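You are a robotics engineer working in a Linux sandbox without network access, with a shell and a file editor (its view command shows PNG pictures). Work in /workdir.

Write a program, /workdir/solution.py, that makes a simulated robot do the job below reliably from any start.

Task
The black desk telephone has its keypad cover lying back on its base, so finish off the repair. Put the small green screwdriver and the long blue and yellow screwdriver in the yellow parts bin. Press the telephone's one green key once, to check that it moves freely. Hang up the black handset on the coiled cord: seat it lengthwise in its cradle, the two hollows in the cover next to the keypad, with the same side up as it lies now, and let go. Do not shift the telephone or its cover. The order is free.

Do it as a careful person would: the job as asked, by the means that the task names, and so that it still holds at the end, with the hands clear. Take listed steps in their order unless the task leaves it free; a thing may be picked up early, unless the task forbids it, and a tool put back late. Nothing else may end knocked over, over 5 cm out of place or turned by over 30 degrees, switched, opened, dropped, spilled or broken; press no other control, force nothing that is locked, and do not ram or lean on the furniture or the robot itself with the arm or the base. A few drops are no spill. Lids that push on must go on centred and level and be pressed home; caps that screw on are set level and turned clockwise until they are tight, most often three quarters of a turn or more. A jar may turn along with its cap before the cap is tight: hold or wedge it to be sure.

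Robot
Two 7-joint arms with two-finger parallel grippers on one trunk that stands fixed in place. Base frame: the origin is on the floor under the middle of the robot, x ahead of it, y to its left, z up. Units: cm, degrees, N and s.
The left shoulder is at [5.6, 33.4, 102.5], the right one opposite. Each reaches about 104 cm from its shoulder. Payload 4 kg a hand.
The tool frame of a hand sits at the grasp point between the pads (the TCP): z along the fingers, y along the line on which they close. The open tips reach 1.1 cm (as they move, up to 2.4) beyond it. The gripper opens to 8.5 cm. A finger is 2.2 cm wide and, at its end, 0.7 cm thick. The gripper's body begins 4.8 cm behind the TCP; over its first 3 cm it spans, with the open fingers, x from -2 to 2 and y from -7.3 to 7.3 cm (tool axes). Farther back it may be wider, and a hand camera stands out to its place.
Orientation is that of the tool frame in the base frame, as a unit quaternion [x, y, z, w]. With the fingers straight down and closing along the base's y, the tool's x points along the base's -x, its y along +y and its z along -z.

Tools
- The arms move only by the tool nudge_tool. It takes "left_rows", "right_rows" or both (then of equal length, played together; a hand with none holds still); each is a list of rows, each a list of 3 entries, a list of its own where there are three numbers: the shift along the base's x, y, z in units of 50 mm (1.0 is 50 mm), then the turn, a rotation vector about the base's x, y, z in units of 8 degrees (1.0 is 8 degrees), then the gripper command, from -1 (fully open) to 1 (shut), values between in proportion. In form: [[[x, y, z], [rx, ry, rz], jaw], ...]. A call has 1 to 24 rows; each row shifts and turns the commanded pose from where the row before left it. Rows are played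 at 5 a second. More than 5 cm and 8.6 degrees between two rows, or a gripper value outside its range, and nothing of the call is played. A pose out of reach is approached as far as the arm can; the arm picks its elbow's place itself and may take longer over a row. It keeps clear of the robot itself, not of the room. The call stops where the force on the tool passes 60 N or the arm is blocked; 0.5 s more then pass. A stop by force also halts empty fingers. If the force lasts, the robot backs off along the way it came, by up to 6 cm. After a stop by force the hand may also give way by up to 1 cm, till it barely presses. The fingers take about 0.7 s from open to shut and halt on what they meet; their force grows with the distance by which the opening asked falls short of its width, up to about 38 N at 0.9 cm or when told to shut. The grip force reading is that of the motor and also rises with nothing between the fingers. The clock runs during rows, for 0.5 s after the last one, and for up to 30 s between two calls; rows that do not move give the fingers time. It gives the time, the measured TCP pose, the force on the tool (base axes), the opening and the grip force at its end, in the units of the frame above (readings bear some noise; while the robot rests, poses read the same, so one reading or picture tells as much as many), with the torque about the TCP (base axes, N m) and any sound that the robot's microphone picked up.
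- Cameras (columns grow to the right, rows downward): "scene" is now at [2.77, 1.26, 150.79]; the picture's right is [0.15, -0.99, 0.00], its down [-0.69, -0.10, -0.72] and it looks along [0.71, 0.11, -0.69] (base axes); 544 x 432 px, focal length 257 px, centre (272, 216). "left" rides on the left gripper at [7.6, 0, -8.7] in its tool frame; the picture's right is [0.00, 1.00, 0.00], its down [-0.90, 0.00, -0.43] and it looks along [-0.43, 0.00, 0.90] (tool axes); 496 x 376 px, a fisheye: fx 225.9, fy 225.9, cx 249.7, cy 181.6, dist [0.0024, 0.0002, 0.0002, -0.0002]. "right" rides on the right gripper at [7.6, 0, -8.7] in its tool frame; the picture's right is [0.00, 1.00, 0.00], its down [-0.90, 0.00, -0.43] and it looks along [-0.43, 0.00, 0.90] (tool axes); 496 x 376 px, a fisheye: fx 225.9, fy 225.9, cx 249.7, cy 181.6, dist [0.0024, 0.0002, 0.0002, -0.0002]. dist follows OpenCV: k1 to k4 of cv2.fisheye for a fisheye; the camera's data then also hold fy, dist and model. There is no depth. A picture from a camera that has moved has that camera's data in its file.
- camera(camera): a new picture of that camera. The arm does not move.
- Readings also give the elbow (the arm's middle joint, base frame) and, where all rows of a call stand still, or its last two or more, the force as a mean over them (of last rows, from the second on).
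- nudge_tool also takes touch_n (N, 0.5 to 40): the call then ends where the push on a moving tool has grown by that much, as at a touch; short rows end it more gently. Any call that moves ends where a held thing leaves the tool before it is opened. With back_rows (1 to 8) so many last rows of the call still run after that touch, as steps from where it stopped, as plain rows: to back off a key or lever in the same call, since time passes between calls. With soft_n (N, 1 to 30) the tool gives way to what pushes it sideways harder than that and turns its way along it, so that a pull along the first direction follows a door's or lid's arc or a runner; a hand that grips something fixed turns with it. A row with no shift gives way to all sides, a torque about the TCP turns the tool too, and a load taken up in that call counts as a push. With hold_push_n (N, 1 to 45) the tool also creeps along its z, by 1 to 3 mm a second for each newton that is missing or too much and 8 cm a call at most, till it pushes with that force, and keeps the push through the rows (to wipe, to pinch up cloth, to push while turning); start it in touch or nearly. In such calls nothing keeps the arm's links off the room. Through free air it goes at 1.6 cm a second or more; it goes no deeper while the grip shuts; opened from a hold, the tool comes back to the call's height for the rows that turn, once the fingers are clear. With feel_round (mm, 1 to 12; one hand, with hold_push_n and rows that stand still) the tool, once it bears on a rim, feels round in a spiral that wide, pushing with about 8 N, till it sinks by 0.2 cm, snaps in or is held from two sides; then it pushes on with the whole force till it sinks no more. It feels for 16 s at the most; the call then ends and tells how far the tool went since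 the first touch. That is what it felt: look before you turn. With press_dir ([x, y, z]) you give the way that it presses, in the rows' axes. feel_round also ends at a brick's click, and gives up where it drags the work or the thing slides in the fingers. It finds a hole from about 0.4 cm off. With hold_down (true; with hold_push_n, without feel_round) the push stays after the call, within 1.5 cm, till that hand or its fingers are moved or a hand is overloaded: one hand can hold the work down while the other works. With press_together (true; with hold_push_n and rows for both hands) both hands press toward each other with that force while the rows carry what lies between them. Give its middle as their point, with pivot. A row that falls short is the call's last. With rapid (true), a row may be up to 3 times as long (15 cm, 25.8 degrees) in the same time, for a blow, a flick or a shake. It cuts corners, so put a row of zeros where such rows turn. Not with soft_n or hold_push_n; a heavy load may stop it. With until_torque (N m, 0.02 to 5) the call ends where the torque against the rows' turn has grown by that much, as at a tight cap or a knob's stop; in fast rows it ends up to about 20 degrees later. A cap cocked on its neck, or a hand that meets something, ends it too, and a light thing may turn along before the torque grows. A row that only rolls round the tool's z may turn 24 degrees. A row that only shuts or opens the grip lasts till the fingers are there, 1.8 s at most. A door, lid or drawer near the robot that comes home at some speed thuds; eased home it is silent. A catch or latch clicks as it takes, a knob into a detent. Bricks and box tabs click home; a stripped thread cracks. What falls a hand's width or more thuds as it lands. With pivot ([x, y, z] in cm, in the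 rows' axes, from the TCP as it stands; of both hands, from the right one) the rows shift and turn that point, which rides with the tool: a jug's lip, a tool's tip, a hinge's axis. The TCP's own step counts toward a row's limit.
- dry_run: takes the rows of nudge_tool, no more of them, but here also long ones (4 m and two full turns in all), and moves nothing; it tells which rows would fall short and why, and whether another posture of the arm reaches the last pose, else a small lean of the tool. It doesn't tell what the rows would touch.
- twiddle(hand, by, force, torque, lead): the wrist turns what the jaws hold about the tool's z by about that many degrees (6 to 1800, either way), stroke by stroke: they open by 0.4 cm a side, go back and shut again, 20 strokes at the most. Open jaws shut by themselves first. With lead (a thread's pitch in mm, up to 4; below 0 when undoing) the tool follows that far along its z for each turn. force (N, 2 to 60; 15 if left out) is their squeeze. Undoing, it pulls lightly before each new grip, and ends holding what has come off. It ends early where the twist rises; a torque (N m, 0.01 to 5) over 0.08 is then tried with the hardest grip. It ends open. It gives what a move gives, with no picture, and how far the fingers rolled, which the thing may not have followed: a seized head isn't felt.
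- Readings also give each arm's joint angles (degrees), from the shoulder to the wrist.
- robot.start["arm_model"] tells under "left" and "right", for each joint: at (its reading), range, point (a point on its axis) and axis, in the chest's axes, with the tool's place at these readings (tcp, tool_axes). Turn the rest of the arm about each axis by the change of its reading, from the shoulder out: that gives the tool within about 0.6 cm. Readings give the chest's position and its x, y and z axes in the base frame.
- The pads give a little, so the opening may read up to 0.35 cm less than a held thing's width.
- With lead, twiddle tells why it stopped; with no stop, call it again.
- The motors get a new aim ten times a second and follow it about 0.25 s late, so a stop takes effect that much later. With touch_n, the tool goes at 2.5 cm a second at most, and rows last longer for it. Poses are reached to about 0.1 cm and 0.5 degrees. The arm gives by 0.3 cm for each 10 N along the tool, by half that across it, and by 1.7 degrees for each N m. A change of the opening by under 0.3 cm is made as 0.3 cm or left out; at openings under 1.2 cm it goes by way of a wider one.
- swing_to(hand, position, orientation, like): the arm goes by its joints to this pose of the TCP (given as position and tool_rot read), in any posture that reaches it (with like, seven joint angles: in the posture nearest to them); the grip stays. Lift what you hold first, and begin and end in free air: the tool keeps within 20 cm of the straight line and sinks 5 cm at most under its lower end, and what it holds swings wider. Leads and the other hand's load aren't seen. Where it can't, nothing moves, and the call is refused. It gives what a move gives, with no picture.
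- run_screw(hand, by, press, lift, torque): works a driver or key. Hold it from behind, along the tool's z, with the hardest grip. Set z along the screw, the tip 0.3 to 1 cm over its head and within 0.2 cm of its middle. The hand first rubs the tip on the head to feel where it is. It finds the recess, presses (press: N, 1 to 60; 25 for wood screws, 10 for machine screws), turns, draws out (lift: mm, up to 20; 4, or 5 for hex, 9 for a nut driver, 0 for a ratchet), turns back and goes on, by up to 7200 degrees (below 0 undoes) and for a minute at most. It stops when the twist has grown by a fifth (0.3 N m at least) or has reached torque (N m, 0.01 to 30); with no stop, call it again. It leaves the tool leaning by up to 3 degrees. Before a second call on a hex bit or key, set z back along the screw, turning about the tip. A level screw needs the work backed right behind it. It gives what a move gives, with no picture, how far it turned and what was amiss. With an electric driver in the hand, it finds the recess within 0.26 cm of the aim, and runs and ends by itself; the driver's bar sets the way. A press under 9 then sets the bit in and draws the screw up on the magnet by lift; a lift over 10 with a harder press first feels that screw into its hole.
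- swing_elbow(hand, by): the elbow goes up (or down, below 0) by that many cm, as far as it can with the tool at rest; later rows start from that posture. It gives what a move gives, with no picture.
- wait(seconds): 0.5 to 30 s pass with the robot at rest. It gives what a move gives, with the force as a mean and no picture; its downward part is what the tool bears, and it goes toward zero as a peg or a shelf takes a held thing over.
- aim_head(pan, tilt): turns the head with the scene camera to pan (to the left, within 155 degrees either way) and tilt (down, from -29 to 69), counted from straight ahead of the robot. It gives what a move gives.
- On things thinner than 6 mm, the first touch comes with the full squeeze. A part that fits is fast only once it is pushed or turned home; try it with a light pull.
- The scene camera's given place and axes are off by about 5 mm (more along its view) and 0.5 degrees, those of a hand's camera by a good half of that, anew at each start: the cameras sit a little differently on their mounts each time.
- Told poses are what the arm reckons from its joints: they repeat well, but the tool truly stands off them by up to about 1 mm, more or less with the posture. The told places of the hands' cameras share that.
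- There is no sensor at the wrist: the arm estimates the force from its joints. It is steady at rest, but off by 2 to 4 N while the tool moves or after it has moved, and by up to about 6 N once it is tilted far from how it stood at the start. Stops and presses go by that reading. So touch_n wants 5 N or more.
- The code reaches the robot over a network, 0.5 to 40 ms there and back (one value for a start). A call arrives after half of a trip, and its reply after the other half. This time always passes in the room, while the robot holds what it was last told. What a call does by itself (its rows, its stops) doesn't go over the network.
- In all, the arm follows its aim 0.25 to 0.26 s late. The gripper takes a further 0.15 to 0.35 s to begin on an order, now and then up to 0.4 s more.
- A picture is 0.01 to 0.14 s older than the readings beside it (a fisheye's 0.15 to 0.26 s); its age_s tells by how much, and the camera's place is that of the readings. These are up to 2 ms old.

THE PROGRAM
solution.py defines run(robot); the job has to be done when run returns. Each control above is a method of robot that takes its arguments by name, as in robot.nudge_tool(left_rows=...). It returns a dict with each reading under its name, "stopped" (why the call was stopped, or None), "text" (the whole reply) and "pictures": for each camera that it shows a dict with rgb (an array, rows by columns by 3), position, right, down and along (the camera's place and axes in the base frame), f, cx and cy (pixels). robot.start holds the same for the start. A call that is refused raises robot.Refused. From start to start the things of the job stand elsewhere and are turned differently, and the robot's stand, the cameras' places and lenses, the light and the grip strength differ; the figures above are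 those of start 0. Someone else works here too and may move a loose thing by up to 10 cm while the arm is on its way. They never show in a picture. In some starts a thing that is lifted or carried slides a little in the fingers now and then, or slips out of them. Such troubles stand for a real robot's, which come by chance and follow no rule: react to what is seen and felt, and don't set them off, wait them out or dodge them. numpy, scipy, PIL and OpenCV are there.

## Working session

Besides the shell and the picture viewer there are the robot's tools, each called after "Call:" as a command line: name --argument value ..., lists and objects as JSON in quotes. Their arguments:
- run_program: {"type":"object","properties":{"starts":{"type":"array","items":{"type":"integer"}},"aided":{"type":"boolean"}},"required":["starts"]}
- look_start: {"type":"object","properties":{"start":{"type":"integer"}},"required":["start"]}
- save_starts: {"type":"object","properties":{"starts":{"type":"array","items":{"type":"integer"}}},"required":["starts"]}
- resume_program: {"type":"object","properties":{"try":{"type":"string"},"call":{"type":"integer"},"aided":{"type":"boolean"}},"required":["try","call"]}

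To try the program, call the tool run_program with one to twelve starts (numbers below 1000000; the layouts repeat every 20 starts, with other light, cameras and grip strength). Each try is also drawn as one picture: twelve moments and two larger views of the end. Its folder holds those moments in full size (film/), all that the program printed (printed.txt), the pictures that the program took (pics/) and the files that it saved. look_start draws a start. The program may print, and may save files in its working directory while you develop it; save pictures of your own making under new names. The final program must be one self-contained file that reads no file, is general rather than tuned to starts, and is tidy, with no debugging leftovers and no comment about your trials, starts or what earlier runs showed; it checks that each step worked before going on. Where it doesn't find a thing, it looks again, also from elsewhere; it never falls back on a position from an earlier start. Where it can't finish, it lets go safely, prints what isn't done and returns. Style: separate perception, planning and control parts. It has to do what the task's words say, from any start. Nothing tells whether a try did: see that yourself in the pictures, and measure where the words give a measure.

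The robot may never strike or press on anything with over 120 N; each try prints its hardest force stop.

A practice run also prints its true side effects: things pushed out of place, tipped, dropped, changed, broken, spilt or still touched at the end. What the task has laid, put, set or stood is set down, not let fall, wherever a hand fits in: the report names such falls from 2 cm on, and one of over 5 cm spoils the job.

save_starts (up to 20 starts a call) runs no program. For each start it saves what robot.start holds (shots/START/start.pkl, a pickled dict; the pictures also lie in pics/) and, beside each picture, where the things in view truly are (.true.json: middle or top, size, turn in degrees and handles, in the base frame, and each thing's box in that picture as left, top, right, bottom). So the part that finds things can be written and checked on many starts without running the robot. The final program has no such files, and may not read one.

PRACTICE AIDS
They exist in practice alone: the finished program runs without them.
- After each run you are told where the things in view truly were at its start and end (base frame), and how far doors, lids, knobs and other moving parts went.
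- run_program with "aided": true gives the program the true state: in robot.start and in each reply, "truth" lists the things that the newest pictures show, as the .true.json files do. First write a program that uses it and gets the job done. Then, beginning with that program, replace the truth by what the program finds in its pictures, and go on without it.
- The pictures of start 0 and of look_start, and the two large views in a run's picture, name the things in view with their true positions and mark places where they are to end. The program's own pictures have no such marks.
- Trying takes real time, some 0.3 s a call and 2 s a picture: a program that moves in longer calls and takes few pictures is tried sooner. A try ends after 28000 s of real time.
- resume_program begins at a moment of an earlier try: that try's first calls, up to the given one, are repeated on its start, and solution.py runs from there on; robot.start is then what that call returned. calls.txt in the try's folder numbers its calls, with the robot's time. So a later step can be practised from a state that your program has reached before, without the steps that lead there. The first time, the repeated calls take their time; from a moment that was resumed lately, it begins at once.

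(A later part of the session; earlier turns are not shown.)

```bash
cd /workdir && cat src/a_geometry.py src/b_shapes.py
```

```text
"""Finish the telephone repair: press the green key, stow both screwdrivers, hang up the handset.

The parts, in order: geometry, shapes, perception, planning, control and the job itself.
Lengths are in cm, angles in degrees, and a pose is a 4 x 4 matrix in the robot's base frame.
"""
import contextlib
import copy
import itertools
from dataclasses import dataclass
from functools import lru_cache

import cv2
import numpy as np
from numpy.linalg import inv, norm
from scipy import ndimage
from scipy.optimize import least_squares
from scipy.spatial import Delaunay
from scipy.spatial.transform import Rotation

# ======================================================================================
# Geometry
# ======================================================================================


def shift(x=0.0, y=0.0, z=0.0):
    """The pose of a translation; arrays give a stack of poses."""
    offset = np.stack(np.broadcast_arrays(x, y, z), -1)
    pose = np.tile(np.eye(4), offset.shape[:-1] + (1, 1))
    pose[..., :3, 3] = offset
    return pose


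def turn(axis, degrees):
    """The pose of a rotation about "x", "y" or "z"; an array gives a stack of poses."""
    i, j = {"x": (1, 2), "y": (2, 0), "z": (0, 1)}[axis]
    angle = np.radians(degrees)
    pose = np.tile(np.eye(4), np.shape(angle) + (1, 1))
    pose[..., i, i] = pose[..., j, j] = np.cos(angle)
    pose[..., j, i], pose[..., i, j] = np.sin(angle), -np.sin(angle)
    return pose


def rigid(position, rotation):
    pose = shift(*position)
    pose[:3, :3] = rotation.as_matrix()
    return pose


def twist(values):
    """The pose of three shifts and a rotation vector."""
    return rigid(values[:3], Rotation.from_rotvec(values[3:], degrees=True))


def origin(pose):
    return pose[..., :3, 3]


def rotation_of(pose):
    return Rotation.from_matrix(pose[..., :3, :3])


def heading(pose):
    return np.degrees(np.arctan2(pose[..., 1, 0], pose[..., 0, 0]))


def mapped(pose, points):
    """Rows of points, taken from the frame of each pose to the frame around it."""
    return np.asarray(points, float) @ np.swapaxes(pose[..., :3, :3], -1, -2) + pose[..., None, :3, 3]


def apart(a, b):
    """The distance and the angle between two poses."""
    return norm(origin(a) - origin(b)), np.degrees(rotation_of(inv(a) @ b).magnitude())


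def within(a, b, distance, angle):
    return bool(np.less(apart(a, b), (distance, angle)).all())


def wrapped(degrees):
    return (degrees + 180.0) % 360.0 - 180.0


def combinations(*choices):
    """Every combination of the choices, as one flat array for each."""
    return [grid.ravel() for grid in np.meshgrid(*choices, indexing="ij")]


def along_line(corners, step=1.0):
    """Points at most a step apart on the line through the corners."""
    corners = np.asarray(corners, float)
    pieces = [np.linspace(a, b, int(norm(b - a) / step) + 1, endpoint=False)
              for a, b in zip(corners, corners[1:])]
    return np.vstack(pieces + [corners[-1:]])


def tool_pose(position, yaw, lean=0.0, roll=0.0):
    """Fingers down, the camera's side toward yaw, the tips swung toward that side by lean."""
    return shift(*position) @ turn("z", yaw) @ turn("x", roll) @ turn("y", -lean) @ turn("x", 180.0)


# ======================================================================================
# Shapes: what the hand and the things look like, each in its own frame
# ======================================================================================

TABLE = 75.0
WIDE_OPEN = 8.5
CAMERA_MOUNT = shift(7.6, 0.0, -8.7) @ turn("y", -25.5) @ turn("z", 90.0)


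def finger_reach(opening):
    """How far the tips stand beyond the TCP."""
    return np.sqrt(5.75 ** 2 - (opening / 2 - 0.57) ** 2) - 3.3


def finger_outline(opening):
    """Corners (half thickness, y, z) along a finger's outside, from its pad to the palm."""
    pad, tip = opening / 2, finger_reach(opening)
    swing = np.radians(40.06) - np.arcsin((pad - 0.57) / 5.75)
    knuckle_y = 3.81 + 3.15 * np.cos(swing) + 0.41 * np.sin(swing)
    knuckle_z = -8.35 + 3.15 * np.sin(swing) - 0.41 * np.cos(swing)
    return np.array([(1.1, pad, tip), (1.1, pad + 0.75, tip), (1.1, pad + 0.8, tip - 2.6),
                     (1.5, pad + 3.15, tip - 4.7), (1.5, knuckle_y, knuckle_z + 0.4),
                     (1.5, knuckle_y, knuckle_z - 0.5), (1.5, 3.75, -9.3)])


def mirrored(points, sides=(1, -1)):
    return np.vstack([np.asarray(points) * (x, y, 1) for y in sides for x in (1, -1)])


@lru_cache(maxsize=None)
def hand_points(opening):
    """Points on the edges of the fingers, palm, wrist and cameras."""
    ring = np.radians(np.arange(0, 91, 30))
    rings = [np.c_[radius * np.cos(ring), radius * np.sin(ring), np.full(len(ring), z)]
             for radius, z in ((3.75, -9.5), (3.75, -12.0), (4.7, -14.0), (4.7, -17.0), (4.7, -21.0))]
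    boxes = [(6.6, 1.5, -9.6), (9.2, 1.5, -8.3), (10.2, 1.5, -10.4), (5.0, 1.5, -10.5),
             (-5.4, 2.0, -8.1), (-5.4, 2.0, -12.2), (-2.8, 2.0, -8.1), (7.5, 4.5, -14.0), (7.5, 4.5, -17.0)]
    return np.vstack([mirrored(along_line(finger_outline(opening), 1.2)), mirrored(np.vstack(rings)),
                      boxes, np.multiply(boxes, (1, -1, 1))])


def hand_pieces(opening):
    """The corners of convex pieces that cover what a hand's camera sees of its own hand."""
    outline = finger_outline(opening)
    _, pad, tip = outline[0]
    finger = (np.vstack([outline[:3], (1.1, pad, tip - 3.9)]),
              np.vstack([outline[2:], (1.95, pad + 0.1, tip - 4.1), (1.95, 0.7, -8.3)]))
    palm = mirrored([(2.0, 3.0, -5.7), (3.75, 3.75, -9.3)])
    return [mirrored(piece, (side,)) for piece in finger for side in (1, -1)] + [palm]


def corners_of(box):
    """The corners of a box, which is given by its lowest and its highest one."""
    return np.array(list(itertools.product(*np.transpose(box))))


def pieces_of(solid, pose):
    return [mapped(pose, corners_of(box)) for box in solid.boxes]


def middle_of(solid, pose):
    return origin(pose @ solid.middle)


@dataclass(eq=False)
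class Shape:
    """A loose thing as a union of balls (x, y, z, radius), long in x.

    grips gives the places on that axis where it may be taken, the best first, and its width there.
    """
    name: str
    colour: str
    body: np.ndarray
    width: float
    grips: dict
    rest_height: float
    droop: float

    @property
    def middle(self):
        return shift(self.body[:, 0].mean())

    @property
    def parts(self):
        return [self.body]

    @property
    def boxes(self):
        return [((part[:, :3] - part[:, 3:]).min(0), (part[:, :3] + part[:, 3:]).max(0)) for part in self.parts]

    @property
    def edges(self):
        """Points on the long edges of the boxes around it."""
        return np.vstack([along_line(ends, 2.0) for box in self.boxes for ends in zip(*np.split(corners_of(box), 2))])

    def lying(self, x, y, yaw, floor=TABLE):
        return shift(x, y, floor + self.rest_height) @ turn("z", yaw) @ turn("y", self.droop)

    def gaps(self, pose, eye, rays):
        """By how much each ray from the eye misses what has the thing's colour; negative where it hits."""
        centres = mapped(pose, self.body[:, :3]) - eye
        return (np.sqrt(np.maximum((centres ** 2).sum(1) - (rays @ centres.T) ** 2, 0)) - self.body[:, 3]).min(1)


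@dataclass(eq=False)
class Screwdriver(Shape):
    """The body is the handle, whose cap and inlays have the trim colour; x runs toward the tip."""
    trim: str
    cap_edge: float
    shaft: np.ndarray

    @property
    def parts(self):
        return [self.body, self.shaft]

    @property
    def rod(self):
        """A few of its balls, from end to end."""
        return np.vstack([self.body[::4], self.shaft[::-5]])

    def gaps(self, pose, eye, rays):
        start, ways = mapped(inv(pose), [eye])[0], rays @ pose[:3, :3]
        across = norm(ways[:, 1:], axis=1)
        nearest = -(ways[:, 1:] @ start[1:]) / across
        depth = np.sqrt(np.maximum(self.body[0, 3] ** 2 + nearest ** 2 - start[1:] @ start[1:], 0))
        into_cap = (self.cap_edge - start[0]) * across - (nearest - depth) * ways[:, 0]
        return np.maximum(super().gaps(pose, eye, rays), into_cap)


def turned_profile(*profile):
    """Balls that fill a round part, from pairs (x, radius)."""
    x, radius = along_line(profile, 0.35).T
    return np.c_[x, 0 * x, 0 * x, radius]


def rounded_bar(radius, *sections):
    """Balls that fill a bar with rounded edges, from sections (x, half width, top, bottom)."""
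    return np.array([(x, y, z, radius) for x, half, top, bottom in along_line(sections, 0.8)
                     for y in np.linspace(radius - half, half - radius, 5)
                     for z in np.linspace(top - radius, bottom + radius, 1 + int(top - bottom > 2.2 * radius))])


BLUE = Screwdriver("blue screwdriver", "blue",
                   turned_profile((-9.6, 1.38), (-8.0, 1.34), (-5.5, 1.18), (-3.6, 0.96), (-2.54, 1.12)),
                   width=2.7, grips={-5.7: 2.7, -3.6: 2.2, -6.5: 2.75, -7.3: 2.8, 2.5: 0.6, 5.0: 0.6, 7.5: 0.6},
                   rest_height=0.9, droop=3.0, trim="yellow", cap_edge=-9.95,
                   shaft=turned_profile((-1.4, 0.3), (10.7, 0.3)))
GREEN = Screwdriver("green screwdriver", "green",
                    turned_profile((-5.25, 0.77), (-0.4, 0.77), (0.7, 0.5), (1.36, 0.53)),
                    width=1.55, grips=dict.fromkeys((-2.2, -1.2, -3.2, -4.2), 1.55), rest_height=0.63, droop=3.0,
                    trim="dark", cap_edge=-5.2, shaft=turned_profile((1.8, 0.15), (5.8, 0.15)))

# The handset's frame is in the middle of its bar; x runs toward the earpiece.
HANDSET = Shape("handset", "dark",
                rounded_bar(0.95, (-8.67, 2.03, -0.45, -2.57), (-7.45, 2.22, -0.05, -3.0), (-5.3, 2.24, 0.1, -2.8),
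                            (-3.55, 2.13, 0.55, -1.35), (0.0, 2.1, 1.0, -0.9), (3.15, 2.18, 0.72, -1.4),
                            (5.0, 2.32, 0.36, -3.0), (7.75, 2.42, -0.23, -3.0), (8.62, 2.14, -0.42, -2.56)),
                width=4.4, grips={0.0: 4.4}, rest_height=3.0, droop=0.0)


class Bin:
    """The bin's frame is on the table under its middle; y runs from its low front to its back."""
    name, colour, middle = "parts bin", "yellow", np.eye(4)
    HEIGHT, FRONT_HEIGHT, FLOOR = 12.5, 6.5, 0.3
    INNER_X, INNER_Y, LEDGE_Y = 6.95, 11.1, 10.2
    body = mirrored([(7.15, 11.3, 0.0), (7.5, 11.65, HEIGHT)])
    boxes = [((-7.5, -11.75, 0.0), (7.5, 11.75, HEIGHT))]
    # The walls as a hand inside meets them: the sides, the back with its ledge, the front and its two posts.
    walls = [((-30.0, -12.0, 0.0), (-7.1, 30.0, HEIGHT)), ((7.1, -12.0, 0.0), (30.0, 30.0, HEIGHT)),
             ((-30.0, LEDGE_Y, 0.0), (30.0, 30.0, HEIGHT)), ((-30.0, -30.0, 0.0), (30.0, -INNER_Y, FRONT_HEIGHT)),
             ((-30.0, -30.0, 0.0), (-5.0, -INNER_Y, HEIGHT)), ((5.0, -30.0, 0.0), (30.0, -INNER_Y, HEIGHT))]

    def encloses(self, point):
        return abs(point[0]) < self.INNER_X + 0.2 and abs(point[1]) < self.INNER_Y + 0.2

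    def gaps(self, pose, eye, rays):
        corners = mapped(pose, self.body) - eye
        normals = np.array([np.cross(a, b) for a, b in itertools.permutations(corners, 2)])
        normals /= norm(normals, axis=1, keepdims=True)
        outward = normals[(normals @ corners.T < 1e-6).all(1)]
        return (rays @ outward.T).max(1) * norm(corners, axis=1).mean()


class Phone:
    """The telephone's frame is on the table under its cover's middle; y runs from the keys to the display."""
    name, middle = "telephone", np.eye(4)
    KEY_PLANE = shift(z=3.97) @ turn("x", 5.0)
    KEY_TRAVEL = 0.3
    # Each key's x, y, width and length in that plane; the green one comes first.
    KEYS = np.array([(6.31, -6.6, 1.93, 1.06)]
                    + [(x, y, 1.75, 1.27) for x in (-0.66, 1.57, 3.8) for y in (-6.7, -4.87, -3.03, -1.19)]
                    + [(6.31, y, 1.5, 0.82) for y in (-4.92, -3.59, -2.27, -0.94)])
    GREEN_KEY = KEY_PLANE @ shift(*KEYS[0, :2])
    KEYPAD = KEY_PLANE @ shift(3.0, -3.8)
    # What a thing on the cover rests on, and the pose of the handset in the cradle's two hollows.
    COVER = shift(z=3.2) @ turn("x", 5.0)
    CRADLE = shift(-5.3, -1.15, 2.8) @ turn("x", 5.0) @ turn("z", 90.0) @ shift(z=HANDSET.rest_height)
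    boxes = [((-8.75, -8.9, 0.0), (8.75, 9.1, 3.7)), ((-8.2, 1.5, 0.0), (8.2, 8.8, 4.5)),
             ((-1.6, -3.0, 0.0), (8.2, 1.5, 4.1)), ((-8.8, -7.0, 0.0), (9.0, 11.4, 3.4))]

    def encloses(self, point):
        return abs(point[0]) < 10.0 and abs(point[1]) < 11.0


BIN, PHONE = Bin(), Phone()
```

```bash
cd /workdir && cat src/c_perception.py
```

```text
# ======================================================================================
# Perception: from pictures to the poses of things
# ======================================================================================

WORK_AREA = (62.0, 8.0, 60.0)  # x, y and radius of what the arms can reach on the table

# How far a thing may shift along and turn about each of its axes in a fit.
ON_TABLE = (3.0, 3.0, 0.0, 0.0, 0.0, 20.0)
UNTURNED = (3.0, 3.0, 0.0, 0.0, 0.0, 0.0)
IN_FINGERS = (1.5, 0.15, 0.0, 0.0, 0.0, 2.0)


def morphed(mask, operation, radius):
    disc = cv2.getStructuringElement(cv2.MORPH_ELLIPSE, (2 * radius + 1, 2 * radius + 1))
    return cv2.morphologyEx(mask.astype(np.uint8), operation, disc) > 0


def convex_patches(mask):
    """Each patch of a mask, filled out to its convex hull."""
    filled = np.zeros(mask.shape, np.uint8)
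    for contour in cv2.findContours(mask.astype(np.uint8), cv2.RETR_EXTERNAL, cv2.CHAIN_APPROX_SIMPLE)[0]:
        cv2.fillConvexPoly(filled, cv2.convexHull(contour), 1)
    return filled > 0


def plane_grid(frame, half, cell):
    """A square of points in a frame's xy plane; rows follow y and columns x."""
    steps = np.arange(-round(half / cell), round(half / cell) + 1) * cell
    x, y = np.meshgrid(steps, steps)
    return origin(frame) + x[..., None] * frame[:3, 0] + y[..., None] * frame[:3, 1]


class View:
    """A picture with its camera; blocked marks the pixels that are not to be used."""

    def __init__(self, picture, mount_error=np.eye(4)):
        axes = np.transpose([picture[name] for name in ("right", "down", "along")])
        self.told = rigid(picture["position"], Rotation.from_matrix(axes))
        self.pose = self.told @ mount_error
        self.focal = np.array([picture["f"], picture.get("fy", picture["f"])])
        self.centre = np.array([picture["cx"], picture["cy"]])
        self.fisheye = np.r_[1.0, picture["dist"]] if picture.get("model") == "fisheye" else None
        rgb = cv2.GaussianBlur(np.asarray(picture["rgb"], np.float32), (0, 0), 0.6)
        self.rgb = rgb / self.white(rgb)
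        self.pixels = np.stack(np.indices(rgb.shape[:2])[::-1], -1)
        self.blocked = np.zeros(rgb.shape[:2], bool)
        self.area = WORK_AREA
        if self.fisheye is not None:
            self.blocked = norm(self.pixels - self.centre, axis=-1) > rgb.shape[1] / 2 - 8
            self.area = (*(self.eye + 15.0 * self.pose[:3, 2])[:2], 32.0)

    @property
    def eye(self):
        return origin(self.pose)

    @staticmethod
    def white(rgb):
        """The colour of the white table, as the mean of the brighter among the nearly grey pixels."""
        level = rgb.max(-1)
        grey = (rgb.min(-1) > 0.78 * level) & (level > 90)
        if grey.mean() < 0.02:
            return np.percentile(level, 98)
        low, high = np.percentile(level[grey], (50, 85))
        return rgb[grey & (level >= low) & (level <= high)].mean(0)

    def project(self, points, pose=None):
        pose = self.pose if pose is None else pose
        local = (points - origin(pose)) @ pose[:3, :3]
        if self.fisheye is None:
            return self.centre + self.focal * local[..., :2] / np.maximum(local[..., 2:], 1e-3)
        radius = norm(local[..., :2], axis=-1, keepdims=True) + 1e-9
        angle = np.arctan2(radius, local[..., 2:])
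        return self.centre + self.focal * local[..., :2] * angle * np.polyval(self.fisheye[::-1], angle ** 2) / radius

    def rays(self, pixels):
        flat = (pixels - self.centre) / self.focal
        radius = norm(flat, axis=-1, keepdims=True) + 1e-9
        angle = np.arctan(radius) if self.fisheye is None else radius / np.polyval(self.fisheye[::-1], radius ** 2)
        return np.concatenate([flat / radius * np.sin(angle), np.cos(angle)], -1) @ self.pose[:3, :3].T

    def pixel_size(self, solid, pose):
        return norm(middle_of(solid, pose) - self.eye) / self.focal[0]

    def sample(self, image, points):
        """The image's values where a row or a grid of points shows; 0 beyond its border."""
        pixels = np.float32(self.project(points)).reshape(-1, points.shape[-2], 2)
        return cv2.remap(np.float32(image), pixels, None, cv2.INTER_LINEAR).reshape(points.shape[:-1] + image.shape[2:])

    def shown(self, points):
        return self.sample(~self.blocked, points) > 0.99

    def shows(self, solid, pose, share=1.0):
        return self.shown(mapped(pose, solid.body[:, :3])).mean() >= share

    def covered(self, pieces):
        """The pixels behind convex pieces, each given by its corners."""
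        mask = np.zeros(self.blocked.shape, np.uint8)
        for corners in pieces:
            edges = np.vstack([np.linspace(a, b, 7) for a, b in itertools.combinations(corners, 2)])
            edges = edges[(edges - self.eye) @ self.pose[:3, 2] > 0]
            if len(edges):
                cv2.fillConvexPoly(mask, cv2.convexHull(np.int32(self.project(edges).clip(-1e4, 1e4))), 1)
        return morphed(mask, cv2.MORPH_DILATE, 4)

    def remounted(self, mount_error):
        view = copy.copy(self)
        view.pose = self.told @ mount_error
        return view

    def without(self, pieces):
        view = copy.copy(self)
        view.blocked = self.blocked | self.covered(pieces)
        return view

    def mask(self, colour):
        red, green, blue = np.moveaxis(self.rgb, -1, 0)
        level, spread = self.rgb.mean(-1), np.ptp(self.rgb, axis=-1)
        if colour == "yellow":
            mask = (green - blue > np.maximum(0.22 * red, 1.3 * (red - green)) + 0.015) & (green < 1.08 * red)
        elif colour == "blue":
            mask = blue - np.maximum(red, green) > np.maximum(np.maximum(0.2 * blue, 0.06), 1.6 * (green - red))
        elif colour == "green":
            mask = green - np.maximum(red, blue) > np.maximum(0.17 * green, 0.045)
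        elif colour == "white":
            surroundings = ndimage.grey_closing(level, 7)
            mask = (level > np.maximum(0.4, 0.85 * surroundings)) & (spread < 0.28 * level)
        else:
            mask = (level < 0.4) & (spread < 0.15)
        return mask & ~self.blocked


def matches(view, image, template, cell, height, area, yaws, count):
    """The places (x, y, yaw, score) where an image, seen from above, is most like a template."""
    flat = view.sample(image, plane_grid(shift(*area[:2], height), area[2], cell))
    middle, found = len(flat) // 2, []
    floor_of_contrast = np.float32(np.indices(flat.shape).sum(0) % 2 * 0.1)
    for yaw in yaws:
        turned = cv2.warpAffine(flat, cv2.getRotationMatrix2D((middle, middle), float(yaw), 1.0), flat.shape)
        scores = cv2.matchTemplate(turned + floor_of_contrast, template, cv2.TM_CCOEFF_NORMED)
        for _ in range(count):
            _, score, _, corner = cv2.minMaxLoc(scores)
            cv2.circle(scores, corner, min(template.shape), -1.0, -1)
            local = (np.add(corner, np.array(template.shape[::-1]) // 2) - middle) * cell
            found.append((*(area[:2] + turn("z", yaw)[:2, :2] @ local), yaw, score))
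    kept = []
    for place in sorted(found, key=lambda place: -place[3]):
        if len(kept) < count and all(np.hypot(place[0] - x, place[1] - y) > 4 for x, y, *_ in kept):
            kept.append(place)
    return kept


# ---- loose things and the bin: by their outlines ----


def silhouette(view, solid, pose):
    """The pixels of the solid's colour, with the marks on it filled in and thin lines left out."""
    mask, pixel = view.mask(solid.colour), view.pixel_size(solid, pose)
    if solid is HANDSET:
        # Deep shadows are dark too, but not as dark as the handset.
        level = view.rgb.mean(-1)
        mask &= level < np.median(view.sample(level, mapped(pose, solid.body[:, :3]))) + 0.185
        return morphed(morphed(mask, cv2.MORPH_OPEN, int(0.6 / pixel) + 1), cv2.MORPH_CLOSE, 2)
    if isinstance(solid, Screwdriver):
        mask |= convex_patches(morphed(mask, cv2.MORPH_CLOSE, 2)) & view.mask(solid.trim)
    return ndimage.binary_fill_holes(morphed(mask, cv2.MORPH_CLOSE, int(0.4 / pixel) + 1))


def close_by(view, solid, pose, pixels, margin):
    """Which pixels look at most a margin past the ball around the solid."""
    points = mapped(pose, solid.body[:, :3])
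    middle = points.mean(0)
    return norm(np.cross(view.rays(pixels), middle - view.eye), axis=-1) < norm(points - middle, axis=1).max() + margin


def edge_rays(view, solid, pose, margin):
    """The rays just inside, just outside and right on the edge of a solid's colour, near the solid."""
    mask = silhouette(view, solid, pose)
    usable = ~morphed(view.blocked, cv2.MORPH_DILATE, 2)
    inner, outer = [], []
    for step in ((0, 1), (0, -1), (1, 0), (-1, 0)):
        edge = view.pixels[mask & usable & ~ndimage.shift(mask, step, order=0, mode="nearest")]
        inner.append(edge)
        outer.append(edge - step[::-1])
    inner, outer = np.vstack(inner), np.vstack(outer)
    near = np.flatnonzero(close_by(view, solid, pose, inner, margin))
    inner, outer = (pixels[near[::len(near) // 800 + 1]] for pixels in (inner, outer))
    return view.rays(inner), view.rays(outer), view.rays((inner + outer) / 2)


def fit_outline(view, solid, pose, freedom, reach=1.5):
    """Moves a solid till its outline lies on the edge of its colour, which is looked for within reach."""
    inner, outer, between = edge_rays(view, solid, pose, 2.0 + 2 * reach)
    free, pixel = np.flatnonzero(freedom), view.pixel_size(solid, pose)

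    def posed(values):
        motion = np.zeros(6)
        motion[free] = values[:-1] * np.take(freedom, free)
        return pose @ solid.middle @ twist(motion) @ inv(solid.middle)

    # The last value is by how much the colour spreads beyond the true outline.
    values = np.zeros(len(free) + 1)
    for band in np.geomspace(reach, max(0.2, 2 * pixel), 4):
        inside, outside = (solid.gaps(posed(values), view.eye, rays) for rays in (inner, outer))
        rays = between[(np.abs(inside) < band) & (outside > inside)]
        if len(rays) < 12:
            break

        def errors(values, rays=rays, scale=band / 3):
            gaps = (solid.gaps(posed(values), view.eye, rays) - 0.3 * pixel * values[-1]) / scale
            return np.r_[np.sign(gaps) * np.sqrt(np.log1p(gaps ** 2)), values]

        values = least_squares(errors, values, diff_step=1e-3, max_nfev=15, xtol=1e-3).x
    return posed(values)


def agreement(view, solid, pose, least_shown=0.3):
    """How well a solid fills a patch of its colour and no more, from 0 to 1; 0 if too little of it shows."""
    stride = 1 if view.fisheye is None else 2
    pixels = view.pixels[::stride, ::stride].reshape(-1, 2)
    column, row = pixels[close_by(view, solid, pose, pixels, 2.5)].T
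    gaps, pixel = solid.gaps(pose, view.eye, view.rays(np.c_[column, row])), view.pixel_size(solid, pose)
    shown, coloured = ~view.blocked[row, column], silhouette(view, solid, pose)[row, column]
    inside, around = gaps < -0.5 * pixel, shown & (gaps > 0.1 + pixel) & (gaps < 0.6 + 2 * pixel)
    in_frame = view.sample(np.ones(view.blocked.shape), mapped(pose, solid.body[:, :3])).mean()
    if (inside & shown).sum() < 12 or in_frame * shown[inside].mean() < least_shown:
        return 0.0
    return max(coloured[inside & shown].mean() - coloured[around].sum() / max(around.sum(), 1), 0.0)


def ground_around(view, shape, pose):
    """The share of a thing's surroundings that has the colour of the table or the bin."""
    beside = shape.width / 2 + np.array((0.8, 1.4, 2.0))
    points = mapped(pose, np.stack(combinations(shape.body[::4, 0], np.r_[beside, -beside], -shape.rest_height), -1))
    return view.sample(view.mask("white") | view.mask("yellow"), points).sum() / (view.shown(points).sum() + 1)


def end_evidence(view, shape, pose):
    """How much speaks for a thing lying this way round: a screwdriver's cap, the handset's cord."""
    if shape is HANDSET:
        level = view.rgb.mean(-1)
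        thin_lines = (1 - level / (ndimage.grey_closing(level, 5) + 0.01)) * ~silhouette(view, shape, pose)
        radius, angle = np.meshgrid(np.arange(1.2, 3.1, 0.2), np.radians(np.arange(110, 251, 4)))
        arcs = mapped(pose, np.stack([radius * np.cos(angle) - 9.3, radius * np.sin(angle), 0 * radius - 2.0], -1))
        return min(4 * np.median(view.sample(thin_lines * ~view.blocked, arcs).max(0)), 1.0)
    x, y = np.meshgrid(shape.cap_edge - np.arange(0.3, 1.2, 0.2), np.linspace(-0.3, 0.3, 5))
    cap = mapped(pose, np.stack([x, y, 0 * x + 0.7 * shape.body[0, 3]], -1))
    return view.sample(view.mask(shape.trim), cap).mean(0).max()


def unevenness(view, shape, pose):
    """How much the edge of a thing's colour strays from its outline."""
    gaps = shape.gaps(pose, view.eye, edge_rays(view, shape, pose, 2.0)[2])
    gaps = np.r_[gaps[np.abs(gaps) < 0.5], 0.0]
    return np.abs(gaps - np.median(gaps)).mean()


def refit_lying(view, shape, pose):
    """A lying thing's pose, fitted from a guess, and how well it agrees with the picture."""
    floor = origin(pose)[2] - shape.rest_height
    pose = fit_outline(view, shape, pose, ON_TABLE if view.shows(shape, pose, 0.75) else UNTURNED)
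    pose = shape.lying(*origin(pose)[:2], heading(pose), floor)
    return pose, agreement(view, shape, pose)


def likely_places(view, shape):
    """Rough poses, either way round, at which a picture shows something of a thing's colour and size."""
    cell = shape.width / 9
    grid = plane_grid(shape.middle, np.ptp(shape.body[:, 0]) / 2 + shape.width / 2 + 1.0, cell)
    grid = grid[np.abs(grid[:, 0, 1]) < shape.width / 2 + 1.0]
    template = np.float32((norm(grid[..., None, :2] - shape.body[:, :2], axis=-1) < shape.body[:, 3]).any(-1))
    centre = shape.lying(*view.area[:2], 0.0)
    image = view.mask("dark") if shape is HANDSET else silhouette(view, shape, centre)
    places = matches(view, image, template, cell, origin(centre)[2], view.area, range(0, 180, 10), 3)
    places = [(shape.lying(x, y, yaw) @ inv(shape.middle), likeness) for x, y, yaw, likeness in places]
    return [(pose, likeness) for pose, likeness in places if likeness > 0.5 and view.shows(shape, pose, 0.75)]


def right_way_round(view, shape, pose, earlier, certainty):
    """A pose with its ends the likelier way round, its agreement, and the certainty of that choice.

    For a thing that has not moved, the certainty adds up from picture to picture.
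    """
    about_turn = shape.middle @ turn("z", 180.0) @ inv(shape.middle)
    ways = [refit_lying(view, shape, guess) for guess in (pose, pose @ about_turn)]
    along, _, above = mapped(inv(pose), [view.eye])[0]
    outline_weight = 30.0 * (view.shows(shape, pose) and abs(along) < 0.45 * above)
    this, other = (end_evidence(view, shape, way) - outline_weight * unevenness(view, shape, way) for way, _ in ways)
    lead = np.clip(this - other, -1.0, 1.0)
    if earlier is not None:
        unmoved = norm(middle_of(shape, pose) - middle_of(shape, earlier)) < 2.0
        lead += (certainty if unmoved else 0.3) * (pose[:3, 0] @ earlier[:3, 0])
< truncated lines 292-311 >
... if fit + likeness < 1.1 or ground_around(view, shape, pose) < 0.35:
            continue
        pose, fit, certainty = right_way_round(view, shape, pose, earlier, earlier_certainty)
        aligned = on_shaft(view, shape, pose) if isinstance(shape, Screwdriver) else None
        ends = 0.35 * end_evidence(view, shape, pose) + 0.15 * (aligned is not None)
        expected = earlier is not None and norm(middle_of(shape, pose) - middle_of(shape, earlier)) < 12.0
        if fit + likeness + ends > 1.55 if expected else fit + likeness > 1.5 and view.shows(shape, pose):
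            found.append((fit + 0.2 * likeness, pose if aligned is None else aligned, certainty))
    return max(found, key=lambda entry: entry[0], default=(0.0, None, earlier_certainty))[1:]


def fit_held(view, shape, pose, grip):
    """The pose of a thing that may have slid or pivoted about its grip, and how well that agrees with the picture.

    One camera tells a pivoting only roughly, so it has to explain the picture much better.
    """
    moves = [(slide, 0.0, pitch) for slide in (0.0, 2.5, -2.5) for pitch in (0, 15, -15, 30, -30, 50, -50)]
    coloured, found = view.rays(view.pixels[silhouette(view, shape, pose)][::5]), []
    for slide, rise, pitch in moves + [(0.0, -0.7, 0), (0.0, 0.7, 0)]:
        guess = pose @ shift(grip, 0.0, rise) @ turn("y", pitch) @ shift(slide - grip)
        fitted = fit_outline(view, shape, guess, IN_FINGERS)
        fit = agreement(view, shape, fitted) - 0.02 * abs(slide) - 0.07 * abs(rise) - 0.03 * np.sqrt(abs(pitch))
        if fit > 0.8 and not found:
            return fitted, fit
        found.append((fitted, fit, (shape.gaps(fitted, view.eye, coloured) < 0).sum()))
    enough = 0.7 * max(covered * (fit > 0.4) for _, fit, covered in found)
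    return max(((fitted, fit) for fitted, fit, covered in found if covered >= enough), key=lambda pair: pair[1])


def detect_bin(view, earlier=None):
    """The pose of the bin, or None; its front is the end with the label and the gap above it."""
    if earlier is not None:
        pose = fit_outline(view, BIN, earlier, ON_TABLE)
        unmoved = within(pose, earlier, 0.7, 3.0)
        if agreement(view, BIN, pose, 0.6 if unmoved else 0.3) > 0.8:
            return pose
        if unmoved and agreement(view, BIN, pose, 0.1) > 0.8:
            return earlier
    yellow = view.mask("yellow")
    labels, count = ndimage.label(morphed(yellow, cv2.MORPH_OPEN, 2))
    found = []
    for label in 1 + np.argsort(-np.bincount(labels.ravel(), minlength=count + 1)[1:])[:3]:
        ray = view.rays(view.pixels[labels == label].mean(0))
        x, y, _ = view.eye + ray * (TABLE + BIN.HEIGHT / 2 - view.eye[2]) / min(ray[2], -0.05)
        seen_area = (labels == label).sum() * view.pixel_size(BIN, shift(x, y, TABLE)) ** 2
        if seen_area > 100 and np.hypot(x - view.area[0], y - view.area[1]) < view.area[2]:
            poses = [fit_outline(view, BIN, shift(x, y, TABLE) @ turn("z", yaw), ON_TABLE, 4.0)
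                     for yaw in range(0, 180, 30)]
            found += [(agreement(view, BIN, pose), pose) for pose in poses]
    score, pose = max(found, key=lambda pair: pair[0], default=(0.0, None))
    if score < 0.7:
        return None
    ways = (pose, pose @ turn("z", 180.0))
    if earlier is not None:
        return min(ways, key=lambda way: apart(way, earlier)[1])
    front = np.stack(combinations(np.arange(-5, 5.1, 0.5), -11.6, np.arange(2, 11.6, 0.5)), -1)
    return max(ways, key=lambda way: view.sample(~yellow & ~view.blocked, mapped(way, front)).mean())


def showing_in_bin(view, shape, bin_pose):
    """Where a screwdriver's handle shows over the bin's floor, or None."""
    cell = 0.2
    grid = plane_grid(shift(z=BIN.FLOOR + shape.rest_height), BIN.INNER_Y, cell)
    points = mapped(bin_pose, grid[np.abs(grid[..., 0]) < BIN.INNER_X])
    points = points[view.sample(view.mask(shape.colour), points) > 0.5]
    return points.mean(0) if len(points) * cell ** 2 > shape.width else None


# ---- the telephone: by its keys ----


def keypad_template(cell):
    """The brightness of the telephone's cover, seen from above."""
    x, y, _ = np.moveaxis(plane_grid(np.eye(4), round(8.4 / cell) * cell, cell / 3), -1, 0)
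    picture = np.full(x.shape, 0.2, np.float32)
    patches = [(3.1, 1.85, 9.2, 3.3, 0.7), (3.1, 6.0, 9.2, 5.0, 0.4), (3.1, 5.6, 7.4, 3.0, 0.85),
               (-5.1, -3.0, 1.6, 1.0, 0.9)] + [(*key, 0.85) for key in PHONE.KEYS]
    for middle_x, middle_y, width, length, level in patches:
        picture[(np.abs(x - middle_x) < width / 2) & (np.abs(y - middle_y) < length / 2)] = level
    return cv2.blur(picture, (3, 3))[::3, ::3].copy()


def detect_phone(view):
    """The rough pose of the telephone, or None; from close by, its keys must show one by one."""
    level = np.where(view.blocked, 0.3, np.minimum(view.rgb.max(-1), 1.0))
    height = TABLE + origin(PHONE.KEYPAD)[2]
    x, y, yaw, _ = matches(view, level, keypad_template(0.4), 0.4, height, view.area, range(0, 360, 8), 1)[0]
    x, y, yaw, score = matches(view, level, keypad_template(0.2), 0.2, height, (x, y, 11.0), yaw + np.arange(-8, 9), 1)[0]
    pose = shift(x, y, TABLE) @ turn("z", yaw)
    return pose if score > 0.5 and (view.fisheye is None or key_pixels(view, pose)) else None


def key_pixels(view, phone):
    """The pixel of each key's middle, by its number, for the keys that show whole; empty if they are few."""
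    cell = 0.04
    grid = plane_grid(phone @ PHONE.KEYPAD, 5.6, cell)
    level, hidden = view.sample(view.rgb.max(-1), grid), ~view.shown(grid)
    low, high = np.percentile(level, (15, 92))
    bright = morphed(level > low + 0.42 * (high - low), cv2.MORPH_CLOSE, 2)
    labels, count = ndimage.label(morphed(ndimage.binary_fill_holes(bright), cv2.MORPH_OPEN, 2))
    found = {}
    for label in range(1, count + 1):
        key = convex_patches(labels == label)
        middle = grid[key].mean(0)
        offsets = norm(PHONE.KEYS[:, :2] - mapped(inv(phone @ PHONE.KEY_PLANE), [middle])[0, :2], axis=1)
        number = np.argmin(offsets)
        share = key.sum() * cell ** 2 / PHONE.KEYS[number, 2:].prod()
        if offsets[number] < 0.6 and 0.7 < share < 1.3 and not hidden[morphed(key, cv2.MORPH_DILATE, 3)].any():
            found[number] = view.project(middle)
    return found if len(found) >= 8 else {}


def fit_keypad(sightings, phone):
    """The telephone's pose, and how each hand's camera sits off its told place, from (side, view, key pixels)."""
    sides = sorted({side for side, *_ in sightings})
    keys = mapped(PHONE.KEY_PLANE, PHONE.KEYS[:, :3] * (1, 1, 0))

    def unpack(values):
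        mount_errors = {side: twist(row * (0.2, 0.2, 0.35, 0.3, 0.3, 0.3))
                        for side, row in zip(sides, values[3:].reshape(-1, 6))}
        return phone @ shift(*values[:2]) @ turn("z", 5 * values[2]), mount_errors

    def errors(values):
        pose, mount_errors = unpack(values)
        offsets = [view.project(mapped(pose, keys[list(pixels)]), view.told @ mount_errors[side]) - list(pixels.values())
                   for side, view, pixels in sightings]
        return np.r_[np.concatenate(offsets).ravel() / 0.7, values]

    return unpack(least_squares(errors, np.zeros(3 + 6 * len(sides)), loss="soft_l1").x)


def shows_hung_up(view, phone):
    """Whether the handset's mouth end stands out over the telephone's front, as it does from the cradle."""
    end = np.stack(combinations(np.arange(-8.8, -7.5, 0.2), np.arange(-1.2, 1.3, 0.2), -0.3), -1)
    return view.sample(view.mask("dark"), mapped(phone @ PHONE.CRADLE, end)).mean() > 0.8


# ---- everything together ----


class Clutter:
    """Whatever else stands on the table, as the cells of space that no picture has shown to be empty.

    A cell is empty if the bare table shows behind it, or if two pictures disagree on its colour.
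    """
    CELL, HEIGHT, RANGE = 0.4, 5.5, 42.0

    def __init__(self):
        self.levels = TABLE + np.arange(self.CELL / 2, self.HEIGHT + 2.0, self.CELL)
        self.grid = np.stack([plane_grid(shift(*WORK_AREA[:2], z), WORK_AREA[2], self.CELL) for z in self.levels])
        self.darkest, self.brightest = np.ones(self.grid.shape, np.float32), np.zeros(self.grid.shape, np.float32)
        self.open = np.zeros(self.grid.shape[:3], bool)
        self.gaps, self.rooms = np.full(self.open.shape, self.HEIGHT), np.zeros(self.open.shape[1:])

    def index(self, points):
        """The level, row and column of each point."""
        return np.moveaxis((points - self.grid[0, 0, 0]) / self.CELL, -1, 0)[::-1]

    def carve(self, view):
        _, rows, columns = self.index(view.eye + [[-self.RANGE], [self.RANGE]]).astype(int).clip(0)
        window = np.s_[:, slice(*rows), slice(*columns)]
        table = morphed(view.mask("white"), cv2.MORPH_OPEN, 2)
        seen = view.sample(np.dstack([np.sqrt(view.rgb.clip(0, 1)), ~view.blocked, table]), self.grid[window])
        colours, shown = seen[..., :3], seen[..., 3:4] > 0.99
        np.minimum(self.darkest[window], colours, out=self.darkest[window], where=shown)
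        np.maximum(self.brightest[window], colours, out=self.brightest[window], where=shown)
        self.open[window] |= seen[..., 4] > 0.99

    def under(self, pieces):
        """The columns of cells that convex pieces stand in or next to."""
        mask = np.zeros(self.rooms.shape, np.uint8)
        for corners in pieces:
            cv2.fillConvexPoly(mask, cv2.convexHull(np.int32(np.rint(self.index(corners)[:0:-1].T))), 1)
        return morphed(mask, cv2.MORPH_DILATE, 1)

    def settle(self, fixed_pieces, loose_pieces):
        """Works out the distances anew, leaving out the known things; the room that a loose one takes is empty."""
        for corners in loose_pieces:
            self.open[self.levels < corners[:, 2].max() + self.CELL] |= self.under([corners])
        spread = (self.brightest - self.darkest).max(-1)
        taken = (spread >= 0) & (spread < 0.3) & ~self.open & ~self.under(fixed_pieces)
        taken[self.levels > TABLE + self.HEIGHT] = False
        standing = ndimage.binary_opening(np.logical_or.accumulate(taken[::-1])[::-1], np.ones((1, 3, 3)))
        self.gaps = ndimage.distance_transform_edt(~standing, self.CELL)
        self.rooms = ndimage.distance_transform_edt(self.open[0], self.CELL)

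    def gap(self, points):
        """How far each point is from the clutter."""
        return ndimage.map_coordinates(self.gaps, self.index(points), order=1, mode="nearest")

    def room(self, points):
        """How far the table is bare around each point."""
        return ndimage.map_coordinates(self.rooms, self.index(points)[1:], order=0, mode="nearest")


class Scene:
    """What is known of the bench: the poses of the things on it and the clutter between them."""

    def __init__(self):
        self.poses, self.certainties, self.sightings, self.footprints = {}, {}, [], []
        self.clutter = Clutter()

    def pieces(self, *solids):
        return [piece for solid in solids if solid in self.poses for piece in pieces_of(solid, self.poses[solid])]

    def over_table(self, points):
        """Which points lie between places where things were seen, and so surely within the table's edges."""
        return Delaunay(np.vstack(self.footprints)[:, :2]).find_simplex(points[..., :2]) >= 0

    def over(self, solid, point):
        return solid in self.poses and solid.encloses(mapped(inv(self.poses[solid]), [point])[0])

    def in_bin(self, shape):
        return shape in self.poses and self.over(BIN, middle_of(shape, self.poses[shape]))

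    def on_phone(self, shape):
        return shape is HANDSET and shape in self.poses and self.over(PHONE, origin(self.poses[shape]))

    def lay(self, shape, pose):
        """Notes that a thing lies below a pose: on the table, on the bin's floor or on the telephone."""
        floor = TABLE + BIN.FLOOR * self.over(BIN, middle_of(shape, pose))
        self.poses[shape] = shape.lying(*origin(pose)[:2], heading(pose), floor)
        if self.on_phone(shape):
            local = inv(self.poses[PHONE]) @ pose
            self.poses[shape] = self.poses[PHONE] @ PHONE.COVER @ shape.lying(*origin(local)[:2], heading(local), 0.0)

    def locate(self, view, solid):
        """Looks for a thing in a picture and keeps its pose; returns whether it is accounted for.

        A handset let go over the telephone, black on black, counts as lying there unless it shows elsewhere.
        """
        if isinstance(solid, Shape):
            view = view.without(self.pieces(PHONE)) if solid is HANDSET else view
            pose, self.certainties[solid] = detect_lying(view, solid, self.poses.get(solid), self.certainties.get(solid))
            if pose is not None:
                self.lay(solid, pose)
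        elif (pose := detect_bin(view, self.poses.get(BIN)) if solid is BIN else detect_phone(view)) is not None:
            self.poses[solid] = pose
        if pose is not None:
            self.footprints += self.pieces(solid)
        return pose is not None or self.on_phone(solid)

    def take_in(self, view, *left_out):
        """Updates the clutter and the things in a picture, unless they are known to be elsewhere."""
        for solid in (BIN, HANDSET, BLUE, GREEN):
            in_view = solid is BIN or solid not in self.poses or view.shows(solid, self.poses[solid])
            if in_view and solid not in left_out:
                self.locate(view, solid)
        self.map_clutter(view)

    def map_clutter(self, *views):
        for view in views:
            self.clutter.carve(view.without(self.pieces(PHONE, BIN)))
        self.clutter.settle(self.pieces(PHONE, BIN), self.pieces(BLUE, GREEN, HANDSET))

    def measure_keypad(self, side, view):
        """Refines the telephone's pose by a hand's picture; returns the cameras' mount errors, or None."""
        phone = self.poses[PHONE]
        pixels = key_pixels(view, phone) if self.sightings else {}
        if not pixels:
            phone = detect_phone(view)
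            if phone is None:
                return None
            pixels = key_pixels(view, phone)
            if apart(phone, self.poses[PHONE])[0] > 1.5:
                self.sightings.clear()
        self.sightings.append((side, view, pixels))
        self.poses[PHONE], mount_errors = fit_keypad(self.sightings, phone)
        return mount_errors

    def look_into_bin(self, view):
        """Returns the screwdrivers that show in the bin, and notes them there."""
        inside = {shape: showing_in_bin(view, shape, self.poses[BIN]) for shape in (BLUE, GREEN)}
        for shape, handle in inside.items():
            if handle is not None and not self.in_bin(shape):
                self.lay(shape, shift(*handle) @ turn("z", heading(self.poses[BIN]) + 90.0) @ inv(shape.middle))
        return {shape for shape, handle in inside.items() if handle is not None}
```

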